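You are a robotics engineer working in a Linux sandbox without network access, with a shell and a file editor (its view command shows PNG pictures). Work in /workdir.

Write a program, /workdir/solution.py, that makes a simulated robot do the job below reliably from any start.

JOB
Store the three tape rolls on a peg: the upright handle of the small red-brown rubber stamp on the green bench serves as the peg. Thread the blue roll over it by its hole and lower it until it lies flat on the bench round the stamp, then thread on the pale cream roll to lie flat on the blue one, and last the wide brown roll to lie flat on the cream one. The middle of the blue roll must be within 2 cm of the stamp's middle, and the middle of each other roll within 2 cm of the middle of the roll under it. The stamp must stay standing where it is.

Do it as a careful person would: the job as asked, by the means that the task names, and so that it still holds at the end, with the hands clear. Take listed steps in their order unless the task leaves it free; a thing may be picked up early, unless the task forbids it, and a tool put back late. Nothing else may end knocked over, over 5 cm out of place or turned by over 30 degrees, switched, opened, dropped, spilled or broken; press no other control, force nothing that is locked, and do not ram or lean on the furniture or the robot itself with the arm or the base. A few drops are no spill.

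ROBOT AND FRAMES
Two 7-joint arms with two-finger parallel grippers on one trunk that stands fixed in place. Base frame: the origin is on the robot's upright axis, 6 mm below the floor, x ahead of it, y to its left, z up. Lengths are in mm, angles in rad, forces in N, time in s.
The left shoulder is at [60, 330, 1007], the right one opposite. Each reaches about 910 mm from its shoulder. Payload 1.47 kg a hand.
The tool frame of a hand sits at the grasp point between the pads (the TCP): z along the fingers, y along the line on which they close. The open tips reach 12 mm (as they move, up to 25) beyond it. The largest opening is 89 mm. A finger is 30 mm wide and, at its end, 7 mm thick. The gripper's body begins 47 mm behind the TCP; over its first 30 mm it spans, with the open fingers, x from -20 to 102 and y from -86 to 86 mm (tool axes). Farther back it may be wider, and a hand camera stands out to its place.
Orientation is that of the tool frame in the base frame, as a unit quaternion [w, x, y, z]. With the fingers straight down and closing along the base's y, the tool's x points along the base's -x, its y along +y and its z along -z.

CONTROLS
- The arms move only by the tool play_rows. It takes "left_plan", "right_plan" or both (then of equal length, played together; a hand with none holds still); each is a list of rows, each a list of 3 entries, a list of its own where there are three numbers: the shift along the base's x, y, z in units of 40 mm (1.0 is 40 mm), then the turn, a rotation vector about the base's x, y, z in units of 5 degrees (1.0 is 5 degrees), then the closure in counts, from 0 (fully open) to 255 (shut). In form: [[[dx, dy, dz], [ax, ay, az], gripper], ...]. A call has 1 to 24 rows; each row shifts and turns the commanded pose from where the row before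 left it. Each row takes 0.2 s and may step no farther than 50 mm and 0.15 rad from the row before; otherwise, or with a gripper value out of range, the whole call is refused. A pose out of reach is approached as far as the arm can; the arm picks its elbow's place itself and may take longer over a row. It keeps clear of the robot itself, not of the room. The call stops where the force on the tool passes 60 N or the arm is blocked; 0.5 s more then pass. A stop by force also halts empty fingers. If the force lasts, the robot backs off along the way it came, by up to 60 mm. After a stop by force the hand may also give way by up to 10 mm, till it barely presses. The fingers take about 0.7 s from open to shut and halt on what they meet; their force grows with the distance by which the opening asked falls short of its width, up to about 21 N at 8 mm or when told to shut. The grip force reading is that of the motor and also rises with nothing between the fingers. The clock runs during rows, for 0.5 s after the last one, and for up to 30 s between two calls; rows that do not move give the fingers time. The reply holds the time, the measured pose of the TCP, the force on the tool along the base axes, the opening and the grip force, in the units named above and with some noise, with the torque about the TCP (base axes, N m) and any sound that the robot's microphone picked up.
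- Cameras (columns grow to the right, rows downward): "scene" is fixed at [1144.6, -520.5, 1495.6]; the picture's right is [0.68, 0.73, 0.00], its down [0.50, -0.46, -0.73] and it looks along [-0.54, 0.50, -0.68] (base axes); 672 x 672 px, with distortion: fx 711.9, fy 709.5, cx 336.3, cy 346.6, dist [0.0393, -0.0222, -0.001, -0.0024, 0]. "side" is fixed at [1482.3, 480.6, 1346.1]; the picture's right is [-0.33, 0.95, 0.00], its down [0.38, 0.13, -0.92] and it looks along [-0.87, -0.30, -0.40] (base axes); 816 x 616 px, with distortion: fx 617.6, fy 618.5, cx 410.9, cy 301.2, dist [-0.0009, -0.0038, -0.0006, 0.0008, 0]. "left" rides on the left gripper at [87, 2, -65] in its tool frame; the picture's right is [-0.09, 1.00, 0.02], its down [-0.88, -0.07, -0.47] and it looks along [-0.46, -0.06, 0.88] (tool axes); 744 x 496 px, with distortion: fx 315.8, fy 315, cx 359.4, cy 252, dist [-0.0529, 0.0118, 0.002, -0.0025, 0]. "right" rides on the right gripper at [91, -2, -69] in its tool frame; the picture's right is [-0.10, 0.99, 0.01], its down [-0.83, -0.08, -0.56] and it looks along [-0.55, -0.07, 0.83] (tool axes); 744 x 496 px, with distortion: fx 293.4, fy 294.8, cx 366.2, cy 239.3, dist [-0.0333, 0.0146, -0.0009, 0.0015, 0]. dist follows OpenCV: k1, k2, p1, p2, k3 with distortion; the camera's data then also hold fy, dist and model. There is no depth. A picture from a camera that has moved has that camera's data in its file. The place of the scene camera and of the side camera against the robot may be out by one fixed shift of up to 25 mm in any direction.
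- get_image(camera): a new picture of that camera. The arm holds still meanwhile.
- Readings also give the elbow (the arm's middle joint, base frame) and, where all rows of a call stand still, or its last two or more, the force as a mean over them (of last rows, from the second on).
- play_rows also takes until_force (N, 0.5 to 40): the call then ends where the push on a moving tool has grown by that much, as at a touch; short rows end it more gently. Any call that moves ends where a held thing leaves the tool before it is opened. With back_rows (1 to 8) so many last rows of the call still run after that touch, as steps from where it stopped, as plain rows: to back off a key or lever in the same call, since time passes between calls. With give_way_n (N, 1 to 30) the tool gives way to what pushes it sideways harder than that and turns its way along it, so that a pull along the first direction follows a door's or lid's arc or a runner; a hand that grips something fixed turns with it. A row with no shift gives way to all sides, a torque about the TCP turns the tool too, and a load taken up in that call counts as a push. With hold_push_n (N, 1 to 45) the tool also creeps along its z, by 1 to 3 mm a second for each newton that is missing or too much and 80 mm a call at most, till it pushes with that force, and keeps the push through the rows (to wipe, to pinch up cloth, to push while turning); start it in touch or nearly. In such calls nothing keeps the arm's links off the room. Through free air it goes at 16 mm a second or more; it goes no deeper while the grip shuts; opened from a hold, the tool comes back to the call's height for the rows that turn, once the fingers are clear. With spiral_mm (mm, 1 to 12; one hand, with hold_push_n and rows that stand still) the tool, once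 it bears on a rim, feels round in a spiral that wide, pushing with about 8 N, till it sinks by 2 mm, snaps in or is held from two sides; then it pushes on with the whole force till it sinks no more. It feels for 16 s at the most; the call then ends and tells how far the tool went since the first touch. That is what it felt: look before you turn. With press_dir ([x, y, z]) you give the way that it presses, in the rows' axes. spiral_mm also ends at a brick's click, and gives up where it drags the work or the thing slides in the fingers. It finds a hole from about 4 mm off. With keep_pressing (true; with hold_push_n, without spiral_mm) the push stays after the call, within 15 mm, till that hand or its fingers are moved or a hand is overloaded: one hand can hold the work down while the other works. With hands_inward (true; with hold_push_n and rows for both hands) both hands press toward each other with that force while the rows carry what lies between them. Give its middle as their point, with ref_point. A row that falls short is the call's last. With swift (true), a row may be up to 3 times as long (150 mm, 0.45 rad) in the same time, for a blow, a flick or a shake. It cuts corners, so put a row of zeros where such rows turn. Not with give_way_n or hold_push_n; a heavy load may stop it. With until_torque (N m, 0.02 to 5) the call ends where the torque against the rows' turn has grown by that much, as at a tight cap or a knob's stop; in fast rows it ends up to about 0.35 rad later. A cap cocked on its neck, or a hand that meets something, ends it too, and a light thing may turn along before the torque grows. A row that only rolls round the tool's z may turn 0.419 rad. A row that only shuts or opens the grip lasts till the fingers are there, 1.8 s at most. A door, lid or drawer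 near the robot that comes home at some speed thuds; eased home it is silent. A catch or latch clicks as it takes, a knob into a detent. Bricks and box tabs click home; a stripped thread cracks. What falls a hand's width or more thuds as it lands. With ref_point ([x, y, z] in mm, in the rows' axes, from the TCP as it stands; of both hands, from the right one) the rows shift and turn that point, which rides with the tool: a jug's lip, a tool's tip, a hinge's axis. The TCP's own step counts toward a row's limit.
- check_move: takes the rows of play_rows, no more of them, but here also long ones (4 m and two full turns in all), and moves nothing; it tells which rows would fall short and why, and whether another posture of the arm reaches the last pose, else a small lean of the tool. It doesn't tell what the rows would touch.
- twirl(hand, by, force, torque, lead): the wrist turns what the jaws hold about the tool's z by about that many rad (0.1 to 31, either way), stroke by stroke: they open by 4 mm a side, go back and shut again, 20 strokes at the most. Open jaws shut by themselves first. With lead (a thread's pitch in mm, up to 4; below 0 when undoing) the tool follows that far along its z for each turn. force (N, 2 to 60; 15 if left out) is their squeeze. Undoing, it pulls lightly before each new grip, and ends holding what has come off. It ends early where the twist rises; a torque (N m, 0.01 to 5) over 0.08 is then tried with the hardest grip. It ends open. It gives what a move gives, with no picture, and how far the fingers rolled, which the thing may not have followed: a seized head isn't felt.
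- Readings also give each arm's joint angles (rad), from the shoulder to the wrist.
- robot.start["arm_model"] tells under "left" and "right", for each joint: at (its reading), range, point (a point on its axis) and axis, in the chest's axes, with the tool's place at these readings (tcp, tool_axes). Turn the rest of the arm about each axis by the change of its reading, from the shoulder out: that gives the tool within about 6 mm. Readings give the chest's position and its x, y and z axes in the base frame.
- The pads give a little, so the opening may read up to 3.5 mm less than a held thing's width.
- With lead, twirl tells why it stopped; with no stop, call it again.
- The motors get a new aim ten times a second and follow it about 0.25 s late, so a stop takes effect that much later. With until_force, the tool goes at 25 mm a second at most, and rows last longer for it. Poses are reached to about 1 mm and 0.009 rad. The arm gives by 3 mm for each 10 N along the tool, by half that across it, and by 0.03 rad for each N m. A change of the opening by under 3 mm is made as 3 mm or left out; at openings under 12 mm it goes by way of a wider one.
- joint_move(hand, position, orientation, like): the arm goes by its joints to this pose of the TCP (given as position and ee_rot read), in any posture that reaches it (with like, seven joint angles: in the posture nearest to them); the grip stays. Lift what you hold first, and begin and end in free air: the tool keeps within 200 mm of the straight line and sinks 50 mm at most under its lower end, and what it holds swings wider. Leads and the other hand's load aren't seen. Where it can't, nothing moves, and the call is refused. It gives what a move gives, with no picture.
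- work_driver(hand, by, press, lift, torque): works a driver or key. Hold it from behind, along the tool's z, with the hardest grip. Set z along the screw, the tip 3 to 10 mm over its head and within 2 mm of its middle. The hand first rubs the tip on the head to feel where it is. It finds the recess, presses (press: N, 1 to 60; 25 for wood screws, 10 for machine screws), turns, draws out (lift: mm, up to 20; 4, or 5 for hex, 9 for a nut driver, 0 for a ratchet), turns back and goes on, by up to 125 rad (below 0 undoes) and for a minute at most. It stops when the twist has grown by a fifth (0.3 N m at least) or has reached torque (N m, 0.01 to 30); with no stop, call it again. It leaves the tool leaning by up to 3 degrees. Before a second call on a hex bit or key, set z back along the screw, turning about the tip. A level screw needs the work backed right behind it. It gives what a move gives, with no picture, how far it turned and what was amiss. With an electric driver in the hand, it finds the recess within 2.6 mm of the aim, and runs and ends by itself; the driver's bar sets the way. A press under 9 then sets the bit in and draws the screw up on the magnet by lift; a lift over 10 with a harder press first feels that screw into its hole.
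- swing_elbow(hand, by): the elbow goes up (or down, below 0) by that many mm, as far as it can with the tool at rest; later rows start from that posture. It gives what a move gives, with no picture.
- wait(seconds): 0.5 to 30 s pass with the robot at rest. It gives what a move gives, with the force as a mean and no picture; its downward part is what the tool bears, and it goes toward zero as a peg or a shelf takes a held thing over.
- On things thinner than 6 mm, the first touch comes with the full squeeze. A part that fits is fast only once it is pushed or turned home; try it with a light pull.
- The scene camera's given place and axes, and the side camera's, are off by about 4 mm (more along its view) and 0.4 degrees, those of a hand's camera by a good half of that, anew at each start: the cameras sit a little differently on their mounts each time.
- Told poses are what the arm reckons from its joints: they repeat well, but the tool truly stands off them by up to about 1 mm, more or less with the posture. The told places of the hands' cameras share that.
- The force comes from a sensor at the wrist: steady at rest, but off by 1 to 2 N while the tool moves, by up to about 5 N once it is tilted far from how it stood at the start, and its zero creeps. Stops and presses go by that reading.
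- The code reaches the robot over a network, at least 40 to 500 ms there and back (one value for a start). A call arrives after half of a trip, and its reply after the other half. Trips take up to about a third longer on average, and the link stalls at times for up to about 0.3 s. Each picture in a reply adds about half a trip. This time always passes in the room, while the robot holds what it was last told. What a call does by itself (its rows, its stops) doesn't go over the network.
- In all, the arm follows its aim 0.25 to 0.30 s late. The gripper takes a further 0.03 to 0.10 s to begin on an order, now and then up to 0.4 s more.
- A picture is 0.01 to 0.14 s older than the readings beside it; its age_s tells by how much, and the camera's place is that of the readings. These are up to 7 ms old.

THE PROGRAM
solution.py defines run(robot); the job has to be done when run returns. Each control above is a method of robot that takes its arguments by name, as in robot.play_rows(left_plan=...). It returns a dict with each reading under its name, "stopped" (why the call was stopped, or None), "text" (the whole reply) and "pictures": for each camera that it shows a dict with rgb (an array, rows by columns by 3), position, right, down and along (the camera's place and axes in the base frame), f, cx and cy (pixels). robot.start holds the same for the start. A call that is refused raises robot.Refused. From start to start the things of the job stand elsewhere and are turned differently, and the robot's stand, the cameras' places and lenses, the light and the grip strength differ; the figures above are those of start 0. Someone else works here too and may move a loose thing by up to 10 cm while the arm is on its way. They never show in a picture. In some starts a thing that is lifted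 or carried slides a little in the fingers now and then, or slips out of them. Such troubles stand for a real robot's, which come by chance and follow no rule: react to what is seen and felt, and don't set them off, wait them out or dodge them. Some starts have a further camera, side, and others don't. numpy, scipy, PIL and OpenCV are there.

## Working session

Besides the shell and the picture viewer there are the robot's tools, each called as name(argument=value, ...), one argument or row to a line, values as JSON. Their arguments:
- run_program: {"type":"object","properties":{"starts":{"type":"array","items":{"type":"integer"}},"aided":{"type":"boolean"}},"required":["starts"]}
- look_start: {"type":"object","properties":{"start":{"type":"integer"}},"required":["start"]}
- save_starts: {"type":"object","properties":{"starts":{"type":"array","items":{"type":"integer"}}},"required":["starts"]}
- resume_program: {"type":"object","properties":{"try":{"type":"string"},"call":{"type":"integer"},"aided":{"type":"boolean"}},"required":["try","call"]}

Start 0 reads:
time: 0.0
left_position: [420.0, 192.7, 1030.9]
left_ee_rot: [-0.001, 0.001, 1.0, -0.001]
left_force: [0.0, 0.0, 0.0]
left_torque: [0.0, 0.0, 0.0]
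left_width: 88.8
left_grasp_force: 0.1
left_joint angles: [1.258, -0.452, -0.744, 2.166, -0.307, 1.332, -2.499]
left_elbow: [64.8, 430.0, 1287.1]
right_position: [443.0, -225.5, 1062.7]
right_ee_rot: [0.001, 0.001, 1.0, 0.0]
right_force: [0.0, 0.0, 0.0]
right_torque: [0.0, 0.0, 0.0]
right_width: 88.8
right_grasp_force: 0.1
right_joint angles: [1.571, -0.628, -0.976, 2.023, -0.51, 1.513, -2.41]
right_elbow: [103.0, -479.0, 1261.0]
chest position: [-0.1, -0.0, 1007.1]
chest axes: [[1.0, -0.0004, 0.0], [0.0004, 1.0, 0.0], [0.0, 0.0, 1.0]]
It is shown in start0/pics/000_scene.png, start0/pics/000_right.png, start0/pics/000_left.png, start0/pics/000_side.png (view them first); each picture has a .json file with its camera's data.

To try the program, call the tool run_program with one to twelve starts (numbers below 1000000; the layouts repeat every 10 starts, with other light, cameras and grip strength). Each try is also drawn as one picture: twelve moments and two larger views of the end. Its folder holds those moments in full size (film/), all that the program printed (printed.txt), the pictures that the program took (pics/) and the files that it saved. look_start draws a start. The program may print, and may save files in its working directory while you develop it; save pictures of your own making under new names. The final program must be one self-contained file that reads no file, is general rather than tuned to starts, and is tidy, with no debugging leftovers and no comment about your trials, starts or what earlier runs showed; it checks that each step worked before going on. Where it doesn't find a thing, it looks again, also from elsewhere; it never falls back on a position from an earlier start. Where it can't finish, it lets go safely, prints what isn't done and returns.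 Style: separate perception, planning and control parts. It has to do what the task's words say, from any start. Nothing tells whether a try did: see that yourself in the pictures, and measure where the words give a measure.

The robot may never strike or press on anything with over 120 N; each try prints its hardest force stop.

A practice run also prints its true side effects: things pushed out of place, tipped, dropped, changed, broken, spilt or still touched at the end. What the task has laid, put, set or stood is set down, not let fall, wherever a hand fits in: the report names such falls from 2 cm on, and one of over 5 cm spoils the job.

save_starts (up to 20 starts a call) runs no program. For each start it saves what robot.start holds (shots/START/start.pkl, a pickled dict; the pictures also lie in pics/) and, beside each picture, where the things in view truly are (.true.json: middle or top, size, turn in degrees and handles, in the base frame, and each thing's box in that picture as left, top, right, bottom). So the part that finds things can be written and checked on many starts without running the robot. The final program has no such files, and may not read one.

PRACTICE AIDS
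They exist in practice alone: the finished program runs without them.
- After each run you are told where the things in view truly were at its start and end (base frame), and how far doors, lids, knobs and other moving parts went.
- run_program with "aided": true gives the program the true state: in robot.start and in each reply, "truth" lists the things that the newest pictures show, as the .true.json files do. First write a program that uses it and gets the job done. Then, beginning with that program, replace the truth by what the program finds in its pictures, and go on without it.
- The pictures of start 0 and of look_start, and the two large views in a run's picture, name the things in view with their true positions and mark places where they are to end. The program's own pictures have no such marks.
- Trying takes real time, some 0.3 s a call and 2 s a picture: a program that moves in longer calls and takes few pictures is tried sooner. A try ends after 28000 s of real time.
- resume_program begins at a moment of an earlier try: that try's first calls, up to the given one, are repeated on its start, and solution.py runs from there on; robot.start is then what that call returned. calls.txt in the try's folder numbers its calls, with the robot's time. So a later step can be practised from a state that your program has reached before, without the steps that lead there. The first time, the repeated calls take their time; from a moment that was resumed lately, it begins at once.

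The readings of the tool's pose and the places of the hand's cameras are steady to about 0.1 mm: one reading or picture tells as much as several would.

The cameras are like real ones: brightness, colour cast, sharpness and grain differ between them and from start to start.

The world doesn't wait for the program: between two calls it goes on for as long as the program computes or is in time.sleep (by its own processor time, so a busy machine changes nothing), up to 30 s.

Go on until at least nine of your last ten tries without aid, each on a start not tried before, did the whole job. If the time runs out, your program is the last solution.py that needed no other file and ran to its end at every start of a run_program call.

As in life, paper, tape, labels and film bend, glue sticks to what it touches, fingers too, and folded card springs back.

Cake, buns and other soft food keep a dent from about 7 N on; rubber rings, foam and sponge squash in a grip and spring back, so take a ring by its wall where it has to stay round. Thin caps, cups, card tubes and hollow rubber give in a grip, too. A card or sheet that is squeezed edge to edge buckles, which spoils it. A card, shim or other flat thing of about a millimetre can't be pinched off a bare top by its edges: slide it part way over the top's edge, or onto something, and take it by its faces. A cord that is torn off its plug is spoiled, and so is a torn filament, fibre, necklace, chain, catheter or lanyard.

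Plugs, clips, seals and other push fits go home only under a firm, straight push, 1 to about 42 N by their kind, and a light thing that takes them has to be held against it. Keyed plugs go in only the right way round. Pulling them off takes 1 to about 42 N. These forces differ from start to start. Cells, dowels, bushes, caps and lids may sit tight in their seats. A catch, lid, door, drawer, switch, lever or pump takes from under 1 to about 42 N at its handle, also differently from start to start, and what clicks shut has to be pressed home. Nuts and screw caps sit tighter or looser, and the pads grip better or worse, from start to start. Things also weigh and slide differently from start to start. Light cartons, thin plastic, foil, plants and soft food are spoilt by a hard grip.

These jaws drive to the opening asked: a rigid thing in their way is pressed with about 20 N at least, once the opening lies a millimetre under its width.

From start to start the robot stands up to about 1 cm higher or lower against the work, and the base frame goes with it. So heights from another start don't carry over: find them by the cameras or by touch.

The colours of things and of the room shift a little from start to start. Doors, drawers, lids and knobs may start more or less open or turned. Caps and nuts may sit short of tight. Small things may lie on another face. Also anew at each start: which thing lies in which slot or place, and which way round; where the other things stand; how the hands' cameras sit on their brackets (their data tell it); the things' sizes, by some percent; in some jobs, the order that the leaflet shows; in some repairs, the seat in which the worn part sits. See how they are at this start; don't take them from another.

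```bash
cd /workdir; ls -laR . | head -50; cat start0/pics/*.json; nproc; python3 -c "import cv2,scipy,numpy,sys;print(cv2.__version__,scipy.__version__,numpy.__version__,sys.version)"
```

```text
.:
total 16
drwxr-xr-x  4 agent agent 4096 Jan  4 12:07 .
drwxr-xr-x 22 root  root  4096 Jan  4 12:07 ..
drwxr-xr-x  2 agent agent 4096 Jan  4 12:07 pics
drwxr-xr-x  3 agent agent 4096 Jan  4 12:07 start0

./pics:
total 8
drwxr-xr-x 2 agent agent 4096 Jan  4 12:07 .
drwxr-xr-x 4 agent agent 4096 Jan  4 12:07 ..

./start0:
total 12
drwxr-xr-x 3 agent agent 4096 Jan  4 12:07 .
drwxr-xr-x 4 agent agent 4096 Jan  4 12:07 ..
drwxr-xr-x 2 agent agent 4096 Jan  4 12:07 pics

./start0/pics:
total 2144
drwxr-xr-x 2 agent agent   4096 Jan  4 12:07 .
drwxr-xr-x 3 agent agent   4096 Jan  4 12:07 ..
-rw-r--r-- 1 agent agent    276 Jan  1  1970 000_left.json
-rw-r--r-- 1 agent agent 463167 Jan  1  1970 000_left.png
-rw-r--r-- 1 agent agent    277 Jan  1  1970 000_right.json
-rw-r--r-- 1 agent agent 516938 Jan  1  1970 000_right.png
-rw-r--r-- 1 agent agent    275 Jan  1  1970 000_scene.json
-rw-r--r-- 1 agent agent 634613 Jan  1  1970 000_scene.png
-rw-r--r-- 1 agent agent    277 Jan  1  1970 000_side.json
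-rw-r--r-- 1 agent agent 547393 Jan  1  1970 000_side.png
{"position": [333.0, 194.7, 1097.5], "right": [0.0915, 0.9955, -0.0205], "down": [0.8828, -0.0716, 0.4644], "along": [0.4609, -0.0606, -0.8854], "f": 315.8, "cx": 359.4, "cy": 252.0, "fy": 315.0, "dist": [-0.0529, 0.0118, 0.002, -0.0025, 0], "model": "radial", "age_s": 0.121}{"position": [351.2, -228.3, 1131.9], "right": [0.1047, 0.9945, -0.0135], "down": [0.8259, -0.0794, 0.5582], "along": [0.554, -0.0696, -0.8296], "f": 293.4, "cx": 366.2, "cy": 239.3, "fy": 294.8, "dist": [-0.0333, 0.0146, -0.0009, 0.0015, 0], "model": "radial", "age_s": 0.108}{"position": [1144.6, -520.5, 1495.6], "right": [0.681, 0.7322, 0.0], "down": [0.4975, -0.4627, -0.7337], "along": [-0.5373, 0.4997, -0.6794], "f": 711.9, "cx": 336.3, "cy": 346.6, "fy": 709.5, "dist": [0.0393, -0.0222, -0.001, -0.0024, 0], "model": "radial", "age_s": 0.116}{"position": [1482.3, 480.6, 1346.1], "right": [-0.3255, 0.9455, 0.0], "down": [0.3797, 0.1307, -0.9158], "along": [-0.8659, -0.2981, -0.4016], "f": 617.6, "cx": 410.9, "cy": 301.2, "fy": 618.5, "dist": [-0.0009, -0.0038, -0.0006, 0.0008, 0], "model": "radial", "age_s": 0.116}2
4.12.0 1.16.1 2.3.5 3.13.15 (main, Aug  5 2026, 12:25:43) [GCC 15.3.0]
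```

View /workdir/start0/pics/000_scene.png

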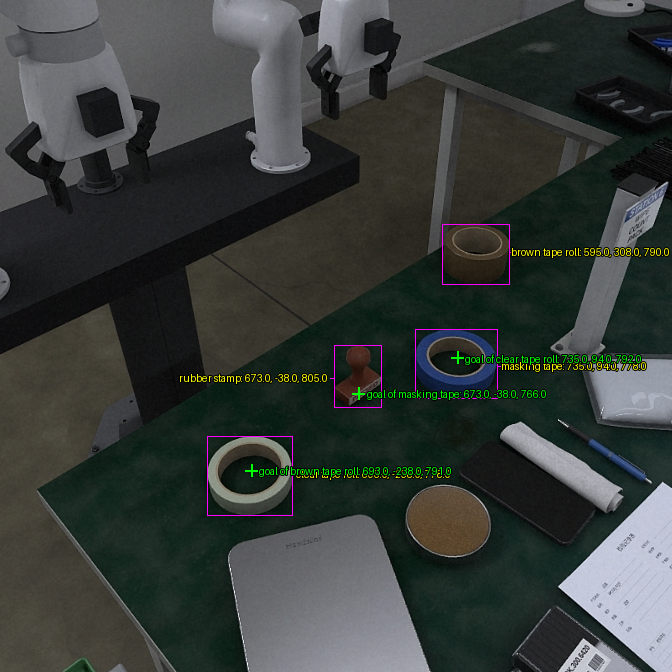

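View /workdir/start0/pics/000_right.png

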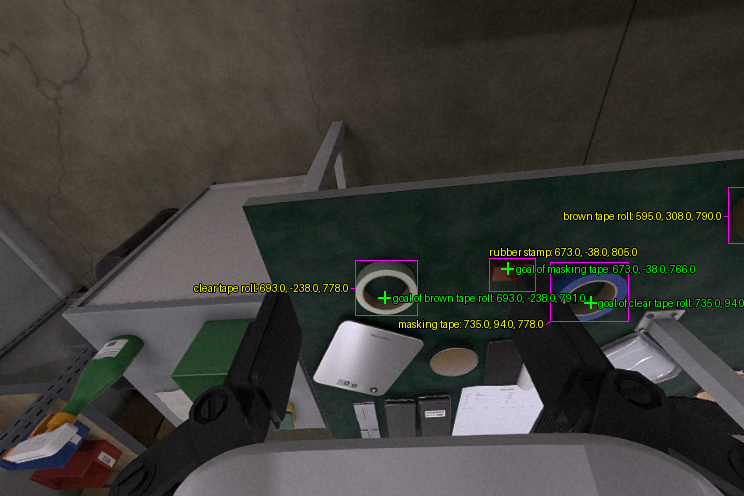

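View /workdir/start0/pics/000_left.png

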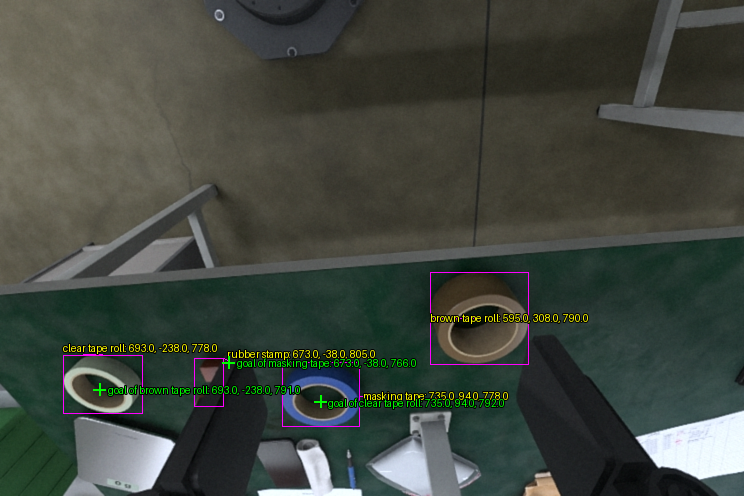

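View /workdir/start0/pics/000_side.png

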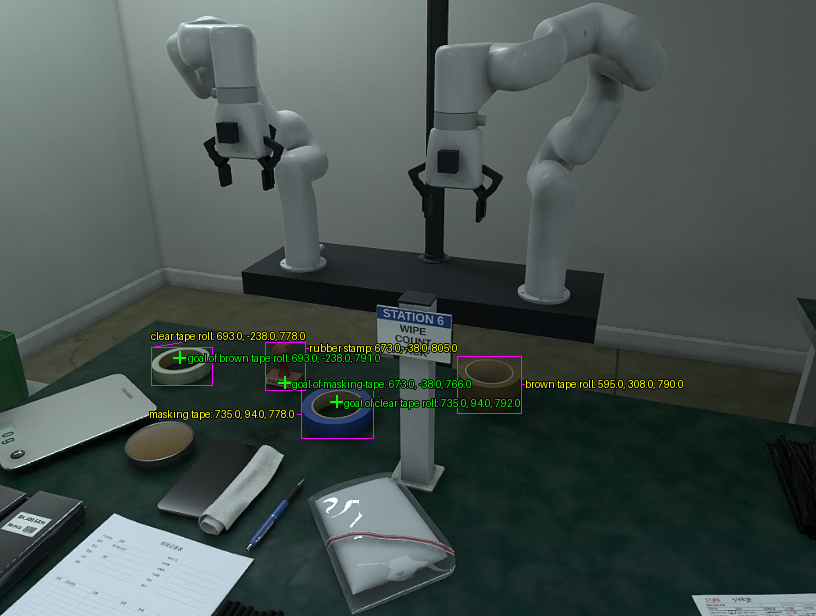

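save_starts(
  starts=[0,1,2,3,4,5,6,7,8,9,10,11,12,13,14,15,16,17,18,19],
)

```text
shots/0: start.pkl, pics/000_scene.true.json, pics/000_right.true.json, pics/000_left.true.json, pics/000_side.true.json
shots/1: start.pkl, pics/000_scene.true.json, pics/000_right.true.json, pics/000_left.true.json, pics/000_side.true.json
shots/2: start.pkl, pics/000_scene.true.json, pics/000_right.true.json, pics/000_left.true.json, pics/000_side.true.json
shots/3: start.pkl, pics/000_scene.true.json, pics/000_right.true.json, pics/000_left.true.json, pics/000_side.true.json
shots/4: start.pkl, pics/000_scene.true.json, pics/000_right.true.json, pics/000_left.true.json, pics/000_side.true.json
shots/5: start.pkl, pics/000_scene.true.json, pics/000_right.true.json, pics/000_left.true.json, pics/000_side.true.json
shots/6: start.pkl, pics/000_scene.true.json, pics/000_right.true.json, pics/000_left.true.json, pics/000_side.true.json
shots/7: start.pkl, pics/000_scene.true.json, pics/000_right.true.json, pics/000_left.true.json, pics/000_side.true.json
shots/8: start.pkl, pics/000_scene.true.json, pics/000_right.true.json, pics/000_left.true.json, pics/000_side.true.json
shots/9: start.pkl, pics/000_scene.true.json, pics/000_right.true.json, pics/000_left.true.json, pics/000_side.true.json
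shots/10: start.pkl, pics/000_scene.true.json, pics/000_right.true.json, pics/000_left.true.json, pics/000_side.true.json
shots/11: start.pkl, pics/000_scene.true.json, pics/000_right.true.json, pics/000_left.true.json, pics/000_side.true.json
shots/12: start.pkl, pics/000_scene.true.json, pics/000_right.true.json, pics/000_left.true.json, pics/000_side.true.json
shots/13: start.pkl, pics/000_scene.true.json, pics/000_right.true.json, pics/000_left.true.json, pics/000_side.true.json
shots/14: start.pkl, pics/000_scene.true.json, pics/000_right.true.json, pics/000_left.true.json, pics/000_side.true.json
shots/15: start.pkl, pics/000_scene.true.json, pics/000_right.true.json, pics/000_left.true.json, pics/000_side.true.json
shots/16: start.pkl, pics/000_scene.true.json, pics/000_right.true.json, pics/000_left.true.json, pics/000_side.true.json
shots/17: start.pkl, pics/000_scene.true.json, pics/000_right.true.json, pics/000_left.true.json, pics/000_side.true.json
shots/18: start.pkl, pics/000_scene.true.json, pics/000_right.true.json, pics/000_left.true.json, pics/000_side.true.json
shots/19: start.pkl, pics/000_scene.true.json, pics/000_right.true.json, pics/000_left.true.json, pics/000_side.true.json
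```

```bash
cd /workdir; ls shots/0 shots/0/pics; cat shots/0/pics/000_scene.true.json; python3 -c "
import pickle
s=pickle.load(open('shots/0/start.pkl','rb'))
for k,v in s.items():
    if k=='pictures':
        for c,p in v.items(): print(c,{a:(b.shape if hasattr(b,'shape') else b) for a,b in p.items()})
    else: print(k,repr(v))
"
python3 -c "
import json,pickle
for i in range(20):
    s=pickle.load(open(f'shots/{i}/start.pkl','rb'))
    print(i,list(s['pictures']),s['left_position'],s['right_position'],s['pictures']['scene']['position'],s['pictures']['scene']['rgb'].shape,s['pictures']['left']['rgb'].shape)
    t=json.load(open(f'shots/{i}/pics/000_scene.true.json'))
    print(t)
"
```

```text
shots/0:
pics
start.pkl

shots/0/pics:
000_left.json
000_left.png
000_left.true.json
000_right.json
000_right.png
000_right.true.json
000_scene.json
000_scene.png
000_scene.true.json
000_side.json
000_side.png
000_side.true.json
{"time_s": 0.0, "things": [{"name": "masking tape", "centre": [735.0, 94.0, 778.0], "size": [112.0, 112.0, 25.0], "yaw": -80.0, "tilt": 0, "foot_top_z": [766.0, 791.0], "box": [415, 329, 497, 398]}, {"name": "bench back", "top": [649.0, 161.0, 766.0], "size": [1110.0, 240.0], "yaw": 90.0}, {"name": "clear tape roll", "centre": [693.0, -238.0, 778.0], "size": [100.0, 98.0, 24.0], "yaw": 129.0, "tilt": 0, "foot_top_z": [766.0, 790.0], "box": [207, 436, 292, 515]}, {"name": "brown tape roll", "centre": [595.0, 308.0, 790.0], "size": [104.0, 101.0, 48.0], "yaw": 74.0, "tilt": 0, "foot_top_z": [766.0, 814.0], "box": [442, 224, 509, 284]}, {"name": "rubber stamp", "centre": [673.0, -38.0, 805.0], "size": [62.0, 32.0, 78.0], "yaw": 90.0, "tilt": 0, "foot_top_z": [766.0, 844.0], "box": [334, 345, 381, 407]}]}stopped None
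text 'time: 0.0\nleft_position: [420.0, 192.7, 1030.9]\nleft_ee_rot: [-0.001, 0.001, 1.0, -0.001]\nleft_force: [0.0, 0.0, 0.0]\nleft_torque: [0.0, 0.0, 0.0]\nleft_width: 88.8\nleft_grasp_force: 0.1\nleft_joint angles: [1.258, -0.452, -0.744, 2.166, -0.307, 1.332, -2.499]\nleft_elbow: [64.8, 430.0, 1287.1]\nright_position: [443.0, -225.5, 1062.7]\nright_ee_rot: [0.001, 0.001, 1.0, 0.0]\nright_force: [0.0, 0.0, 0.0]\nright_torque: [0.0, 0.0, 0.0]\nright_width: 88.8\nright_grasp_force: 0.1\nright_joint angles: [1.571, -0.628, -0.976, 2.023, -0.51, 1.513, -2.41]\nright_elbow: [103.0, -479.0, 1261.0]\nchest position: [-0.1, -0.0, 1007.1]\nchest axes: [[1.0, -0.0004, 0.0], [0.0004, 1.0, 0.0], [0.0, 0.0, 1.0]]'
time 0.0
left_position [420.0, 192.7, 1030.9]
left_ee_rot [-0.001, 0.001, 1.0, -0.001]
left_force [0.0, 0.0, 0.0]
left_torque [0.0, 0.0, 0.0]
left_width 88.8
left_grasp_force 0.1
left_joint angles [1.258, -0.452, -0.744, 2.166, -0.307, 1.332, -2.499]
left_elbow [64.8, 430.0, 1287.1]
right_position [443.0, -225.5, 1062.7]
right_ee_rot [0.001, 0.001, 1.0, 0.0]
right_force [0.0, 0.0, 0.0]
right_torque [0.0, 0.0, 0.0]
right_width 88.8
right_grasp_force 0.1
right_joint angles [1.571, -0.628, -0.976, 2.023, -0.51, 1.513, -2.41]
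right_elbow [103.0, -479.0, 1261.0]
chest position [-0.1, -0.0, 1007.1]
chest axes [[1.0, -0.0004, 0.0], [0.0004, 1.0, 0.0], [0.0, 0.0, 1.0]]
scene {'position': (3,), 'right': (3,), 'down': (3,), 'along': (3,), 'f': 711.9, 'cx': 336.3, 'cy': 346.6, 'fy': 709.5, 'dist': (5,), 'model': 'radial', 'age_s': 0.116, 'rgb': (672, 672, 3)}
right {'position': (3,), 'right': (3,), 'down': (3,), 'along': (3,), 'f': 293.4, 'cx': 366.2, 'cy': 239.3, 'fy': 294.8, 'dist': (5,), 'model': 'radial', 'age_s': 0.108, 'rgb': (496, 744, 3)}
left {'position': (3,), 'right': (3,), 'down': (3,), 'along': (3,), 'f': 315.8, 'cx': 359.4, 'cy': 252.0, 'fy': 315.0, 'dist': (5,), 'model': 'radial', 'age_s': 0.121, 'rgb': (496, 744, 3)}
side {'position': (3,), 'right': (3,), 'down': (3,), 'along': (3,), 'f': 617.6, 'cx': 410.9, 'cy': 301.2, 'fy': 618.5, 'dist': (5,), 'model': 'radial', 'age_s': 0.116, 'rgb': (616, 816, 3)}
arm_model {'left': {'at': [1.25891, -0.45204, -0.74438, 2.16595, -0.307, 1.33134, -2.50001], 'range': [[-3.05433, 3.05433], [-2.02458, 2.05949], [-3.05433, 3.05433], [-0.05236, 3.15905], [-3.05433, 3.05433], [-1.65806, 3.10669], [-3.05433, 3.05433]], 'point': [[60.0, 330.0, 0.0], [60.0, 330.0, 0.0], [20.7, 451.8, 263.6], [65.2, 429.7, 280.4], [359.7, 238.6, 270.5], [359.7, 238.6, 270.5], [420.3, 192.9, 173.5]], 'axis': [[0.0, 0.0, -1.0], [0.9517, 0.3069, 0.0], [0.1341, -0.4158, -0.8995], [0.513, 0.8058, -0.2959], [-0.7773, 0.5823, 0.2382], [0.5991, 0.8007, -0.0025], [0.0024, 0.0014, 1.0]], 'slides': [False, False, False, False, False, False, False], 'tcp': [419.9, 192.7, 23.7], 'tool_axes': [[-1.0, 0.0008, 0.0024], [0.0008, 1.0, -0.0014], [-0.0024, -0.0014, -1.0]]}, 'right': {'at': [1.57149, -0.62902, -0.97494, 2.02353, -0.50981, 1.51303, -2.41047], 'range': [[-3.05433, 3.05433], [-2.02458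, 2.05949], [-3.05433, 3.05433], [-0.05236, 3.15905], [-3.05433, 3.05433], [-1.65806, 3.10669], [-3.05433, 3.05433]], 'point': [[60.0, -330.0, 0.0], [60.0, -330.0, 0.0], [60.1, -502.4, 236.9], [103.6, -478.6, 254.2], [386.4, -276.0, 302.3], [386.4, -276.0, 302.3], [443.1, -225.3, 205.4]], 'axis': [[0.0, 0.0, 1.0], [-1.0, -0.0008, 0.0], [0.0005, -0.5884, 0.8086], [-0.5617, 0.6688, 0.487], [0.7438, 0.666, -0.0568], [-0.6671, 0.745, -0.0003], [0.0009, 0.0004, -1.0]], 'slides': [False, False, False, False, False, False, False], 'tcp': [443.2, -225.2, 55.6], 'tool_axes': [[-1.0, 0.0008, -0.0009], [0.0008, 1.0, 0.0004], [0.0009, 0.0004, -1.0]]}}
0 ['scene', 'right', 'left', 'side'] [420.0, 192.7, 1030.9] [443.0, -225.5, 1062.7] [1144.6 -520.5 1495.6] (672, 672, 3) (496, 744, 3)
{'time_s': 0.0, 'things': [{'name': 'masking tape', 'centre': [735.0, 94.0, 778.0], 'size': [112.0, 112.0, 25.0], 'yaw': -80.0, 'tilt': 0, 'foot_top_z': [766.0, 791.0], 'box': [415, 329, 497, 398]}, {'name': 'bench back', 'top': [649.0, 161.0, 766.0], 'size': [1110.0, 240.0], 'yaw': 90.0}, {'name': 'clear tape roll', 'centre': [693.0, -238.0, 778.0], 'size': [100.0, 98.0, 24.0], 'yaw': 129.0, 'tilt': 0, 'foot_top_z': [766.0, 790.0], 'box': [207, 436, 292, 515]}, {'name': 'brown tape roll', 'centre': [595.0, 308.0, 790.0], 'size': [104.0, 101.0, 48.0], 'yaw': 74.0, 'tilt': 0, 'foot_top_z': [766.0, 814.0], 'box': [442, 224, 509, 284]}, {'name': 'rubber stamp', 'centre': [673.0, -38.0, 805.0], 'size': [62.0, 32.0, 78.0], 'yaw': 90.0, 'tilt': 0, 'foot_top_z': [766.0, 844.0], 'box': [334, 345, 381, 407]}]}
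1 ['scene', 'right', 'left', 'side'] [432.8, 164.3, 1025.3] [363.2, -147.9, 1110.8] [1088.4  478.  1809.4] (672, 672, 3) (496, 744, 3)
{'time_s': 0.0, 'things': [{'name': 'masking tape', 'centre': [585.0, 138.0, 780.0], 'size': [112.0, 112.0, 25.0], 'yaw': 24.0, 'tilt': 0, 'foot_top_z': [768.0, 793.0], 'box': [284, 376, 343, 431]}, {'name': 'bench back', 'top': [645.0, 200.0, 768.0], 'size': [1110.0, 240.0], 'yaw': 91.0}, {'name': 'clear tape roll', 'centre': [718.0, -182.0, 780.0], 'size': [100.0, 98.0, 24.0], 'yaw': 9.0, 'tilt': 0, 'foot_top_z': [768.0, 792.0], 'box': [115, 367, 170, 415]}, {'name': 'brown tape roll', 'centre': [631.0, 385.0, 792.0], 'size': [104.0, 101.0, 48.0], 'yaw': -4.0, 'tilt': 0, 'foot_top_z': [768.0, 816.0], 'box': [392, 442, 451, 506]}, {'name': 'rubber stamp', 'centre': [707.0, 35.0, 807.0], 'size': [62.0, 32.0, 78.0], 'yaw': 91.0, 'tilt': 0, 'foot_top_z': [768.0, 846.0], 'box': [218, 408, 254, 445]}]}
2 ['scene', 'right', 'left', 'side'] [379.7, 97.3, 1116.6] [402.2, -228.9, 1066.3] [ 809.   700.4 1798. ] (672, 672, 3) (496, 744, 3)
{'time_s': 0.0, 'things': [{'name': 'masking tape', 'centre': [817.0, 20.0, 773.0], 'size': [112.0, 112.0, 25.0], 'yaw': -89.0, 'tilt': 0, 'foot_top_z': [760.0, 785.0], 'box': [211, 275, 268, 329]}, {'name': 'bench back', 'top': [729.0, 110.0, 760.0], 'size': [1110.0, 240.0], 'yaw': 89.0}, {'name': 'clear tape roll', 'centre': [701.0, -273.0, 772.0], 'size': [100.0, 98.0, 24.0], 'yaw': -20.0, 'tilt': 0, 'foot_top_z': [760.0, 784.0], 'box': [241, 168, 285, 207]}, {'name': 'brown tape roll', 'centre': [720.0, 207.0, 784.0], 'size': [104.0, 101.0, 48.0], 'yaw': 92.0, 'tilt': 0, 'foot_top_z': [760.0, 808.0], 'box': [280, 336, 336, 396]}, {'name': 'rubber stamp', 'centre': [754.0, -98.0, 799.0], 'size': [62.0, 32.0, 78.0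], 'yaw': 89.0, 'tilt': 0, 'foot_top_z': [760.0, 838.0], 'box': [246, 227, 267, 265]}]}
3 ['scene', 'right', 'left', 'side'] [349.1, 177.0, 1124.5] [340.7, -193.3, 1121.7] [ 833.2  887.5 1604.5] (672, 672, 3) (496, 744, 3)
{'time_s': 0.0, 'things': [{'name': 'masking tape', 'centre': [613.0, 154.0, 773.0], 'size': [112.0, 112.0, 25.0], 'yaw': -104.0, 'tilt': 0, 'foot_top_z': [761.0, 786.0], 'box': [278, 325, 339, 378]}, {'name': 'bench back', 'top': [677.0, 103.0, 761.0], 'size': [1110.0, 240.0], 'yaw': 87.0}, {'name': 'clear tape roll', 'centre': [595.0, -242.0, 773.0], 'size': [100.0, 98.0, 24.0], 'yaw': 54.0, 'tilt': 0, 'foot_top_z': [761.0, 785.0], 'box': [237, 214, 282, 248]}, {'name': 'brown tape roll', 'centre': [616.0, 314.0, 785.0], 'size': [104.0, 101.0, 48.0], 'yaw': -105.0, 'tilt': 0, 'foot_top_z': [761.0, 809.0], 'box': [305, 379, 369, 446]}, {'name': 'rubber stamp', 'centre': [680.0, -54.0, 800.0], 'size': [62.0, 32.0, 78.0], 'yaw': 87.0, 'tilt': 0, 'foot_top_z': [761.0, 839.0], 'box': [233, 262, 256, 304]}]}
4 ['scene', 'right', 'left', 'side'] [427.2, 176.2, 1037.4] [426.1, -179.7, 1050.6] [ 809.1 -640.6 1602.6] (672, 672, 3) (496, 744, 3)
{'time_s': 0.0, 'things': [{'name': 'masking tape', 'centre': [780.0, 87.0, 771.0], 'size': [112.0, 112.0, 25.0], 'yaw': -179.0, 'tilt': 0, 'foot_top_z': [758.0, 783.0], 'box': [414, 269, 483, 329]}, {'name': 'bench back', 'top': [734.0, 152.0, 758.0], 'size': [1110.0, 240.0], 'yaw': 87.0}, {'name': 'clear tape roll', 'centre': [765.0, -314.0, 770.0], 'size': [100.0, 98.0, 24.0], 'yaw': 42.0, 'tilt': 0, 'foot_top_z': [758.0, 782.0], 'box': [338, 474, 414, 554]}, {'name': 'brown tape roll', 'centre': [818.0, 266.0, 782.0], 'size': [104.0, 101.0, 48.0], 'yaw': 81.0, 'tilt': 0, 'foot_top_z': [758.0, 806.0], 'box': [459, 198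, 521, 257]}, {'name': 'rubber stamp', 'centre': [779.0, -30.0, 797.0], 'size': [62.0, 32.0, 78.0], 'yaw': 87.0, 'tilt': 0, 'foot_top_z': [758.0, 836.0], 'box': [417, 320, 447, 372]}]}
5 ['scene', 'right', 'left', 'side'] [368.5, 133.7, 1098.6] [435.4, -269.2, 1019.4] [1386.3   71.  1591.4] (672, 672, 3) (496, 744, 3)
{'time_s': 0.0, 'things': [{'name': 'masking tape', 'centre': [744.0, 72.0, 769.0], 'size': [112.0, 112.0, 25.0], 'yaw': -60.0, 'tilt': 0, 'foot_top_z': [757.0, 782.0], 'box': [287, 414, 348, 471]}, {'name': 'bench back', 'top': [654.0, 153.0, 757.0], 'size': [1110.0, 240.0], 'yaw': 89.0}, {'name': 'clear tape roll', 'centre': [653.0, -300.0, 769.0], 'size': [100.0, 98.0, 24.0], 'yaw': 137.0, 'tilt': 0, 'foot_top_z': [757.0, 781.0], 'box': [99, 390, 155, 436]}, {'name': 'brown tape roll', 'centre': [576.0, 276.0, 781.0], 'size': [104.0, 101.0, 48.0], 'yaw': 75.0, 'tilt': 0, 'foot_top_z': [757.0, 805.0], 'box': [386, 347, 438, 396]}, {'name': 'rubber stamp', 'centre': [604.0, -103.0, 796.0], 'size': [62.0, 32.0, 78.0], 'yaw': 89.0, 'tilt': 0, 'foot_top_z': [757.0, 835.0], 'box': [214, 364, 246, 399]}]}
6 ['scene', 'right', 'left', 'side'] [372.7, 119.8, 1110.1] [390.7, -248.0, 1071.6] [ 750.5  694.7 1761.1] (672, 672, 3) (496, 744, 3)
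{'time_s': 0.0, 'things': [{'name': 'masking tape', 'centre': [639.0, 155.0, 773.0], 'size': [112.0, 112.0, 25.0], 'yaw': -95.0, 'tilt': 0, 'foot_top_z': [761.0, 786.0], 'box': [296, 333, 356, 391]}, {'name': 'bench back', 'top': [675.0, 61.0, 761.0], 'size': [1110.0, 240.0], 'yaw': 86.0}, {'name': 'clear tape roll', 'centre': [587.0, -285.0, 773.0], 'size': [100.0, 98.0, 24.0], 'yaw': 73.0, 'tilt': 0, 'foot_top_z': [761.0, 785.0], 'box': [280, 173, 324, 213]}, {'name': 'brown tape roll', 'centre': [804.0, 243.0, 785.0], 'size': [104.0, 101.0, 48.0], 'yaw': 35.0, 'tilt': 0, 'foot_top_z': [761.0, 809.0], 'box': [215, 388, 278, 453]}, {'name': 'rubber stamp', 'centre': [749.0, -183.0, 800.0], 'size': [62.0, 32.0, 78.0], 'yaw': 86.0, 'tilt': 0, 'foot_top_z': [761.0, 839.0], 'box': [227, 215, 248, 255]}]}
7 ['scene', 'right', 'left', 'side'] [442.1, 137.3, 1060.1] [450.9, -317.5, 1021.4] [ 836.3  753.8 1721.8] (672, 672, 3) (496, 744, 3)
{'time_s': 0.0, 'things': [{'name': 'masking tape', 'centre': [713.0, 40.0, 766.0], 'size': [112.0, 112.0, 25.0], 'yaw': 26.0, 'tilt': 0, 'foot_top_z': [753.0, 778.0], 'box': [267, 278, 322, 329]}, {'name': 'bench back', 'top': [731.0, 71.0, 753.0], 'size': [1110.0, 240.0], 'yaw': 83.0}, {'name': 'clear tape roll', 'centre': [610.0, -327.0, 765.0], 'size': [100.0, 98.0, 24.0], 'yaw': 61.0, 'tilt': 0, 'foot_top_z': [753.0, 777.0], 'box': [277, 161, 319, 196]}, {'name': 'brown tape roll', 'centre': [743.0, 179.0, 777.0], 'size': [104.0, 101.0, 48.0], 'yaw': 172.0, 'tilt': 0, 'foot_top_z': [753.0, 801.0], 'box': [268, 329, 325, 388]}, {'name': 'rubber stamp', 'centre': [744.0, -121.0, 792.0], 'size': [62.0, 32.0, 78.0], 'yaw': 83.0, 'tilt': 0, 'foot_top_z': [753.0, 831.0], 'box': [253, 226, 272, 265]}]}
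8 ['scene', 'right', 'left', 'side'] [454.4, 85.4, 1025.5] [355.4, -164.1, 1126.5] [ 646.  -534.4 1783.3] (672, 672, 3) (496, 744, 3)
{'time_s': 0.0, 'things': [{'name': 'masking tape', 'centre': [610.0, 70.0, 780.0], 'size': [112.0, 112.0, 25.0], 'yaw': 142.0, 'tilt': 0, 'foot_top_z': [768.0, 793.0], 'box': [383, 266, 445, 326]}, {'name': 'bench back', 'top': [680.0, 102.0, 768.0], 'size': [1110.0, 240.0], 'yaw': 87.0}, {'name': 'clear tape roll', 'centre': [638.0, -312.0, 780.0], 'size': [100.0, 98.0, 24.0], 'yaw': 28.0, 'tilt': 0, 'foot_top_z': [768.0, 792.0], 'box': [348, 471, 413, 538]}, {'name': 'brown tape roll', 'centre': [700.0, 260.0, 792.0], 'size': [104.0, 101.0, 48.0], 'yaw': -178.0, 'tilt': 0, 'foot_top_z': [768.0, 816.0], 'box': [451, 192, 510, 250]}, {'name': 'rubber stamp', 'centre': [634.0, -95.0, 807.0], 'size': [62.0, 32.0, 78.0], 'yaw': 87.0, 'tilt': 0, 'foot_top_z': [768.0, 846.0], 'box': [394, 356, 420, 399]}]}
9 ['scene', 'right', 'left', 'side'] [369.1, 131.8, 1110.6] [387.3, -253.2, 1066.7] [ 860.7  671.2 1808.9] (672, 672, 3) (496, 744, 3)
{'time_s': 0.0, 'things': [{'name': 'masking tape', 'centre': [800.0, 101.0, 780.0], 'size': [112.0, 112.0, 25.0], 'yaw': -82.0, 'tilt': 0, 'foot_top_z': [767.0, 792.0], 'box': [228, 330, 287, 387]}, {'name': 'bench back', 'top': [743.0, 86.0, 767.0], 'size': [1110.0, 240.0], 'yaw': 86.0}, {'name': 'clear tape roll', 'centre': [729.0, -320.0, 779.0], 'size': [100.0, 98.0, 24.0], 'yaw': -157.0, 'tilt': 0, 'foot_top_z': [767.0, 791.0], 'box': [209, 178, 254, 217]}, {'name': 'brown tape roll', 'centre': [704.0, 280.0, 791.0], 'size': [104.0, 101.0, 48.0], 'yaw': 25.0, 'tilt': 0, 'foot_top_z': [767.0, 815.0], 'box': [309, 387, 367, 450]}, {'name': 'rubber stamp', 'centre': [675.0, -119.0, 806.0], 'size': [62.0, 32.0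, 78.0], 'yaw': 86.0, 'tilt': 0, 'foot_top_z': [767.0, 845.0], 'box': [272, 231, 293, 270]}]}
10 ['scene', 'right', 'left', 'side'] [431.7, 165.6, 1073.3] [369.5, -130.4, 1100.4] [ 979.6 -396.1 1734. ] (672, 672, 3) (496, 744, 3)
{'time_s': 0.0, 'things': [{'name': 'masking tape', 'centre': [735.0, 94.0, 778.0], 'size': [112.0, 112.0, 25.0], 'yaw': -80.0, 'tilt': 0, 'foot_top_z': [766.0, 791.0], 'box': [411, 303, 489, 377]}, {'name': 'bench back', 'top': [649.0, 161.0, 766.0], 'size': [1110.0, 240.0], 'yaw': 90.0}, {'name': 'clear tape roll', 'centre': [693.0, -238.0, 778.0], 'size': [100.0, 98.0, 24.0], 'yaw': 129.0, 'tilt': 0, 'foot_top_z': [766.0, 790.0], 'box': [226, 434, 302, 512]}, {'name': 'brown tape roll', 'centre': [595.0, 308.0, 790.0], 'size': [104.0, 101.0, 48.0], 'yaw': 74.0, 'tilt': 0, 'foot_top_z': [766.0, 814.0], 'box': [437, 168, 506, 237]}, {'name': 'rubber stamp', 'centre': [673.0, -38.0, 805.0], 'size': [62.0, 32.0, 78.0], 'yaw': 90.0, 'tilt': 0, 'foot_top_z': [766.0, 844.0], 'box': [336, 339, 379, 391]}]}
11 ['scene', 'right', 'left', 'side'] [409.6, 216.0, 1030.0] [446.0, -124.8, 1054.2] [1091.9 -229.6 1742.8] (672, 672, 3) (496, 744, 3)
{'time_s': 0.0, 'things': [{'name': 'masking tape', 'centre': [585.0, 138.0, 780.0], 'size': [112.0, 112.0, 25.0], 'yaw': 24.0, 'tilt': 0, 'foot_top_z': [768.0, 793.0], 'box': [328, 308, 401, 377]}, {'name': 'bench back', 'top': [645.0, 200.0, 768.0], 'size': [1110.0, 240.0], 'yaw': 91.0}, {'name': 'clear tape roll', 'centre': [718.0, -182.0, 780.0], 'size': [100.0, 98.0, 24.0], 'yaw': 9.0, 'tilt': 0, 'foot_top_z': [768.0, 792.0], 'box': [183, 482, 261, 560]}, {'name': 'brown tape roll', 'centre': [631.0, 385.0, 792.0], 'size': [104.0, 101.0, 48.0], 'yaw': -4.0, 'tilt': 0, 'foot_top_z': [768.0, 816.0], 'box': [474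, 253, 545, 322]}, {'name': 'rubber stamp', 'centre': [707.0, 35.0, 807.0], 'size': [62.0, 32.0, 78.0], 'yaw': 91.0, 'tilt': 0, 'foot_top_z': [768.0, 846.0], 'box': [329, 405, 377, 455]}]}
12 ['scene', 'right', 'left', 'side'] [367.6, 135.8, 1100.8] [410.9, -213.3, 1071.4] [1171.7  442.5 1781.5] (672, 672, 3) (496, 744, 3)
{'time_s': 0.0, 'things': [{'name': 'masking tape', 'centre': [817.0, 20.0, 773.0], 'size': [112.0, 112.0, 25.0], 'yaw': -89.0, 'tilt': 0, 'foot_top_z': [760.0, 785.0], 'box': [225, 381, 288, 442]}, {'name': 'bench back', 'top': [729.0, 110.0, 760.0], 'size': [1110.0, 240.0], 'yaw': 89.0}, {'name': 'clear tape roll', 'centre': [701.0, -273.0, 772.0], 'size': [100.0, 98.0, 24.0], 'yaw': -20.0, 'tilt': 0, 'foot_top_z': [760.0, 784.0], 'box': [151, 281, 202, 326]}, {'name': 'brown tape roll', 'centre': [720.0, 207.0, 784.0], 'size': [104.0, 101.0, 48.0], 'yaw': 92.0, 'tilt': 0, 'foot_top_z': [760.0, 808.0], 'box': [342, 383, 400, 447]}, {'name': 'rubber stamp', 'centre': [754.0, -98.0, 799.0], 'size': [62.0, 32.0, 78.0], 'yaw': 89.0, 'tilt': 0, 'foot_top_z': [760.0, 838.0], 'box': [210, 334, 245, 373]}]}
13 ['scene', 'right', 'left', 'side'] [414.1, 205.8, 1087.6] [428.0, -175.3, 1016.5] [1133.3 -994.2 1606.4] (672, 672, 3) (496, 744, 3)
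{'time_s': 0.0, 'things': [{'name': 'masking tape', 'centre': [613.0, 155.0, 773.0], 'size': [112.0, 112.0, 25.0], 'yaw': -104.0, 'tilt': 0, 'foot_top_z': [761.0, 786.0], 'box': [405, 249, 475, 300]}, {'name': 'bench back', 'top': [677.0, 103.0, 761.0], 'size': [1110.0, 240.0], 'yaw': 87.0}, {'name': 'clear tape roll', 'centre': [595.0, -242.0, 773.0], 'size': [100.0, 98.0, 24.0], 'yaw': 54.0, 'tilt': 0, 'foot_top_z': [761.0, 785.0], 'box': [252, 378, 328, 442]}, {'name': 'brown tape roll', 'centre': [616.0, 314.0, 785.0], 'size': [104.0, 101.0, 48.0], 'yaw': -105.0, 'tilt': 0, 'foot_top_z': [761.0, 809.0], 'box': [453, 198, 517, 254]}, {'name': 'rubber stamp', 'centre': [680.0, -54.0, 800.0], 'size': [62.0, 32.0, 78.0], 'yaw': 87.0, 'tilt': 0, 'foot_top_z': [761.0, 839.0], 'box': [395, 315, 435, 376]}]}
14 ['scene', 'right', 'left', 'side'] [435.8, 154.1, 1011.9] [355.6, -164.0, 1101.1] [1123.3  712.5 1687.4] (672, 672, 3) (496, 744, 3)
{'time_s': 0.0, 'things': [{'name': 'masking tape', 'centre': [780.0, 87.0, 771.0], 'size': [112.0, 112.0, 25.0], 'yaw': -179.0, 'tilt': 0, 'foot_top_z': [758.0, 783.0], 'box': [197, 349, 265, 410]}, {'name': 'bench back', 'top': [734.0, 151.0, 758.0], 'size': [1110.0, 240.0], 'yaw': 87.0}, {'name': 'clear tape roll', 'centre': [765.0, -314.0, 770.0], 'size': [100.0, 98.0, 24.0], 'yaw': 42.0, 'tilt': 0, 'foot_top_z': [758.0, 782.0], 'box': [91, 237, 145, 279]}, {'name': 'brown tape roll', 'centre': [818.0, 266.0, 782.0], 'size': [104.0, 101.0, 48.0], 'yaw': 81.0, 'tilt': 0, 'foot_top_z': [758.0, 806.0], 'box': [244, 420, 313, 494]}, {'name': 'rubber stamp', 'centre': [779.0, -30.0, 797.0], 'size': [62.0, 32.0, 78.0], 'yaw': 87.0, 'tilt': 0, 'foot_top_z': [758.0, 836.0], 'box': [177, 312, 210, 357]}]}
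15 ['scene', 'right', 'left', 'side'] [444.3, 130.5, 1055.9] [418.4, -198.1, 1036.5] [1139.7 -462.7 1566.1] (672, 672, 3) (496, 744, 3)
{'time_s': 0.0, 'things': [{'name': 'masking tape', 'centre': [744.0, 72.0, 769.0], 'size': [112.0, 112.0, 25.0], 'yaw': -60.0, 'tilt': 0, 'foot_top_z': [757.0, 782.0], 'box': [421, 336, 502, 407]}, {'name': 'bench back', 'top': [654.0, 153.0, 757.0], 'size': [1110.0, 240.0], 'yaw': 89.0}, {'name': 'clear tape roll', 'centre': [653.0, -300.0, 769.0], 'size': [100.0, 98.0, 24.0], 'yaw': 137.0, 'tilt': 0, 'foot_top_z': [757.0, 781.0], 'box': [162, 431, 245, 508]}, {'name': 'brown tape roll', 'centre': [576.0, 276.0, 781.0], 'size': [104.0, 101.0, 48.0], 'yaw': 75.0, 'tilt': 0, 'foot_top_z': [757.0, 805.0], 'box': [444, 217, 511, 279]}, {'name': 'rubber stamp', 'centre': [604.0, -103.0, 796.0], 'size': [62.0, 32.0, 78.0], 'yaw': 89.0, 'tilt': 0, 'foot_top_z': [757.0, 835.0], 'box': [282, 335, 328, 391]}]}
16 ['scene', 'right', 'left', 'side'] [432.0, 165.8, 1058.8] [388.9, -250.8, 1074.5] [ 619.9 -707.5 1639.7] (672, 672, 3) (496, 744, 3)
{'time_s': 0.0, 'things': [{'name': 'masking tape', 'centre': [639.0, 155.0, 773.0], 'size': [112.0, 112.0, 25.0], 'yaw': -95.0, 'tilt': 0, 'foot_top_z': [761.0, 786.0], 'box': [355, 194, 417, 247]}, {'name': 'bench back', 'top': [675.0, 61.0, 761.0], 'size': [1110.0, 240.0], 'yaw': 86.0}, {'name': 'clear tape roll', 'centre': [587.0, -285.0, 773.0], 'size': [100.0, 98.0, 24.0], 'yaw': 73.0, 'tilt': 0, 'foot_top_z': [761.0, 785.0], 'box': [299, 394, 367, 463]}, {'name': 'brown tape roll', 'centre': [804.0, 243.0, 785.0], 'size': [104.0, 101.0, 48.0], 'yaw': 35.0, 'tilt': 0, 'foot_top_z': [761.0, 809.0], 'box': [446, 164, 505, 219]}, {'name': 'rubber stamp', 'centre': [749.0, -183.0, 800.0], 'size': [62.0,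 32.0, 78.0], 'yaw': 86.0, 'tilt': 0, 'foot_top_z': [761.0, 839.0], 'box': [430, 352, 459, 402]}]}
17 ['scene', 'right', 'left', 'side'] [374.2, 115.6, 1095.3] [401.3, -228.9, 1065.7] [1118.5 -445.8 1701.2] (672, 672, 3) (496, 744, 3)
{'time_s': 0.0, 'things': [{'name': 'masking tape', 'centre': [713.0, 40.0, 766.0], 'size': [112.0, 112.0, 25.0], 'yaw': 26.0, 'tilt': 0, 'foot_top_z': [753.0, 778.0], 'box': [379, 314, 447, 378]}, {'name': 'bench back', 'top': [731.0, 71.0, 753.0], 'size': [1110.0, 240.0], 'yaw': 83.0}, {'name': 'clear tape roll', 'centre': [610.0, -327.0, 765.0], 'size': [100.0, 98.0, 24.0], 'yaw': 61.0, 'tilt': 0, 'foot_top_z': [753.0, 777.0], 'box': [158, 398, 226, 463]}, {'name': 'brown tape roll', 'centre': [743.0, 179.0, 777.0], 'size': [104.0, 101.0, 48.0], 'yaw': 172.0, 'tilt': 0, 'foot_top_z': [753.0, 801.0], 'box': [452, 278, 518, 343]}, {'name': 'rubber stamp', 'centre': [744.0, -121.0, 792.0], 'size': [62.0, 32.0, 78.0], 'yaw': 83.0, 'tilt': 0, 'foot_top_z': [753.0, 831.0], 'box': [329, 385, 372, 432]}]}
18 ['scene', 'right', 'left', 'side'] [368.9, 132.0, 1118.3] [420.8, -281.3, 1025.2] [ 925.5  860.1 1599.2] (672, 672, 3) (496, 744, 3)
{'time_s': 0.0, 'things': [{'name': 'masking tape', 'centre': [610.0, 70.0, 780.0], 'size': [112.0, 112.0, 25.0], 'yaw': 142.0, 'tilt': 0, 'foot_top_z': [768.0, 793.0], 'box': [297, 277, 360, 331]}, {'name': 'bench back', 'top': [680.0, 102.0, 768.0], 'size': [1110.0, 240.0], 'yaw': 87.0}, {'name': 'clear tape roll', 'centre': [638.0, -312.0, 780.0], 'size': [100.0, 98.0, 24.0], 'yaw': 28.0, 'tilt': 0, 'foot_top_z': [768.0, 792.0], 'box': [222, 177, 271, 213]}, {'name': 'brown tape roll', 'centre': [700.0, 260.0, 792.0], 'size': [104.0, 101.0, 48.0], 'yaw': -178.0, 'tilt': 0, 'foot_top_z': [768.0, 816.0], 'box':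 [289, 357, 357, 429]}, {'name': 'rubber stamp', 'centre': [634.0, -95.0, 807.0], 'size': [62.0, 32.0, 78.0], 'yaw': 87.0, 'tilt': 0, 'foot_top_z': [768.0, 846.0], 'box': [272, 223, 296, 269]}]}
19 ['scene', 'right', 'left', 'side'] [372.0, 123.0, 1107.0] [351.1, -174.5, 1103.3] [1010.6 -688.2 1550.6] (672, 672, 3) (496, 744, 3)
{'time_s': 0.0, 'things': [{'name': 'masking tape', 'centre': [800.0, 101.0, 780.0], 'size': [112.0, 112.0, 25.0], 'yaw': -82.0, 'tilt': 0, 'foot_top_z': [767.0, 792.0], 'box': [451, 266, 520, 323]}, {'name': 'bench back', 'top': [743.0, 86.0, 767.0], 'size': [1110.0, 240.0], 'yaw': 86.0}, {'name': 'clear tape roll', 'centre': [729.0, -320.0, 779.0], 'size': [100.0, 98.0, 24.0], 'yaw': -157.0, 'tilt': 0, 'foot_top_z': [767.0, 791.0], 'box': [274, 418, 347, 490]}, {'name': 'brown tape roll', 'centre': [704.0, 280.0, 791.0], 'size': [104.0, 101.0, 48.0], 'yaw': 25.0, 'tilt': 0, 'foot_top_z': [767.0, 815.0], 'box': [450, 190, 509, 243]}, {'name': 'rubber stamp', 'centre': [675.0, -119.0, 806.0], 'size': [62.0, 32.0, 78.0], 'yaw': 86.0, 'tilt': 0, 'foot_top_z': [767.0, 845.0], 'box': [336, 312, 373, 364]}]}
```

```bash
cd /workdir; mkdir -p v; cat > mont.py <<'E'
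import cv2,numpy as np,sys
def mont(ims,cols,out,s=1.0):
    ims=[cv2.imread(i) if isinstance(i,str) else i for i in ims]
    ims=[cv2.resize(i,None,fx=s,fy=s,interpolation=cv2.INTER_AREA if s<1 else cv2.INTER_CUBIC) for i in ims]
    h=max(i.shape[0] for i in ims);w=max(i.shape[1] for i in ims)
    rows=(len(ims)+cols-1)//cols
    M=np.zeros((rows*h,cols*w,3),np.uint8)
    for k,i in enumerate(ims): M[k//cols*h:k//cols*h+i.shape[0],k%cols*w:k%cols*w+i.shape[1]]=i
    cv2.imwrite(out,M)
if __name__=='__main__':
    mont(sys.argv[4:],int(sys.argv[2]),sys.argv[1],float(sys.argv[3]))
E
python3 mont.py v/a.png 4 0.7 shots/{0,1,2,3,4,5,6,7,8,9,13,16}/pics/000_scene.png
python3 mont.py v/b.png 3 0.8 shots/{0,1,2,3,4,5,6,7,8}/pics/000_right.png
python3 - <<'E'
import json,cv2
from mont import mont
ims=[]
for i in [0,13,15,4]:
  for c in ['scene','side']:
    im=cv2.imread(f'shots/{i}/pics/000_{c}.png')
    for t in json.load(open(f'shots/{i}/pics/000_{c}.true.json'))['things']:
        if 'box' in t:
            b=t['box'];x=(b[0]+b[2])//2;y=(b[1]+b[3])//2
            ims.append(cv2.convertScaleAbs(im[max(0,y-48):y+48,max(0,x-48):x+48],alpha=1.6))
mont(ims,8,'v/c.png',2.6)
E
```

```text
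(no output)
```

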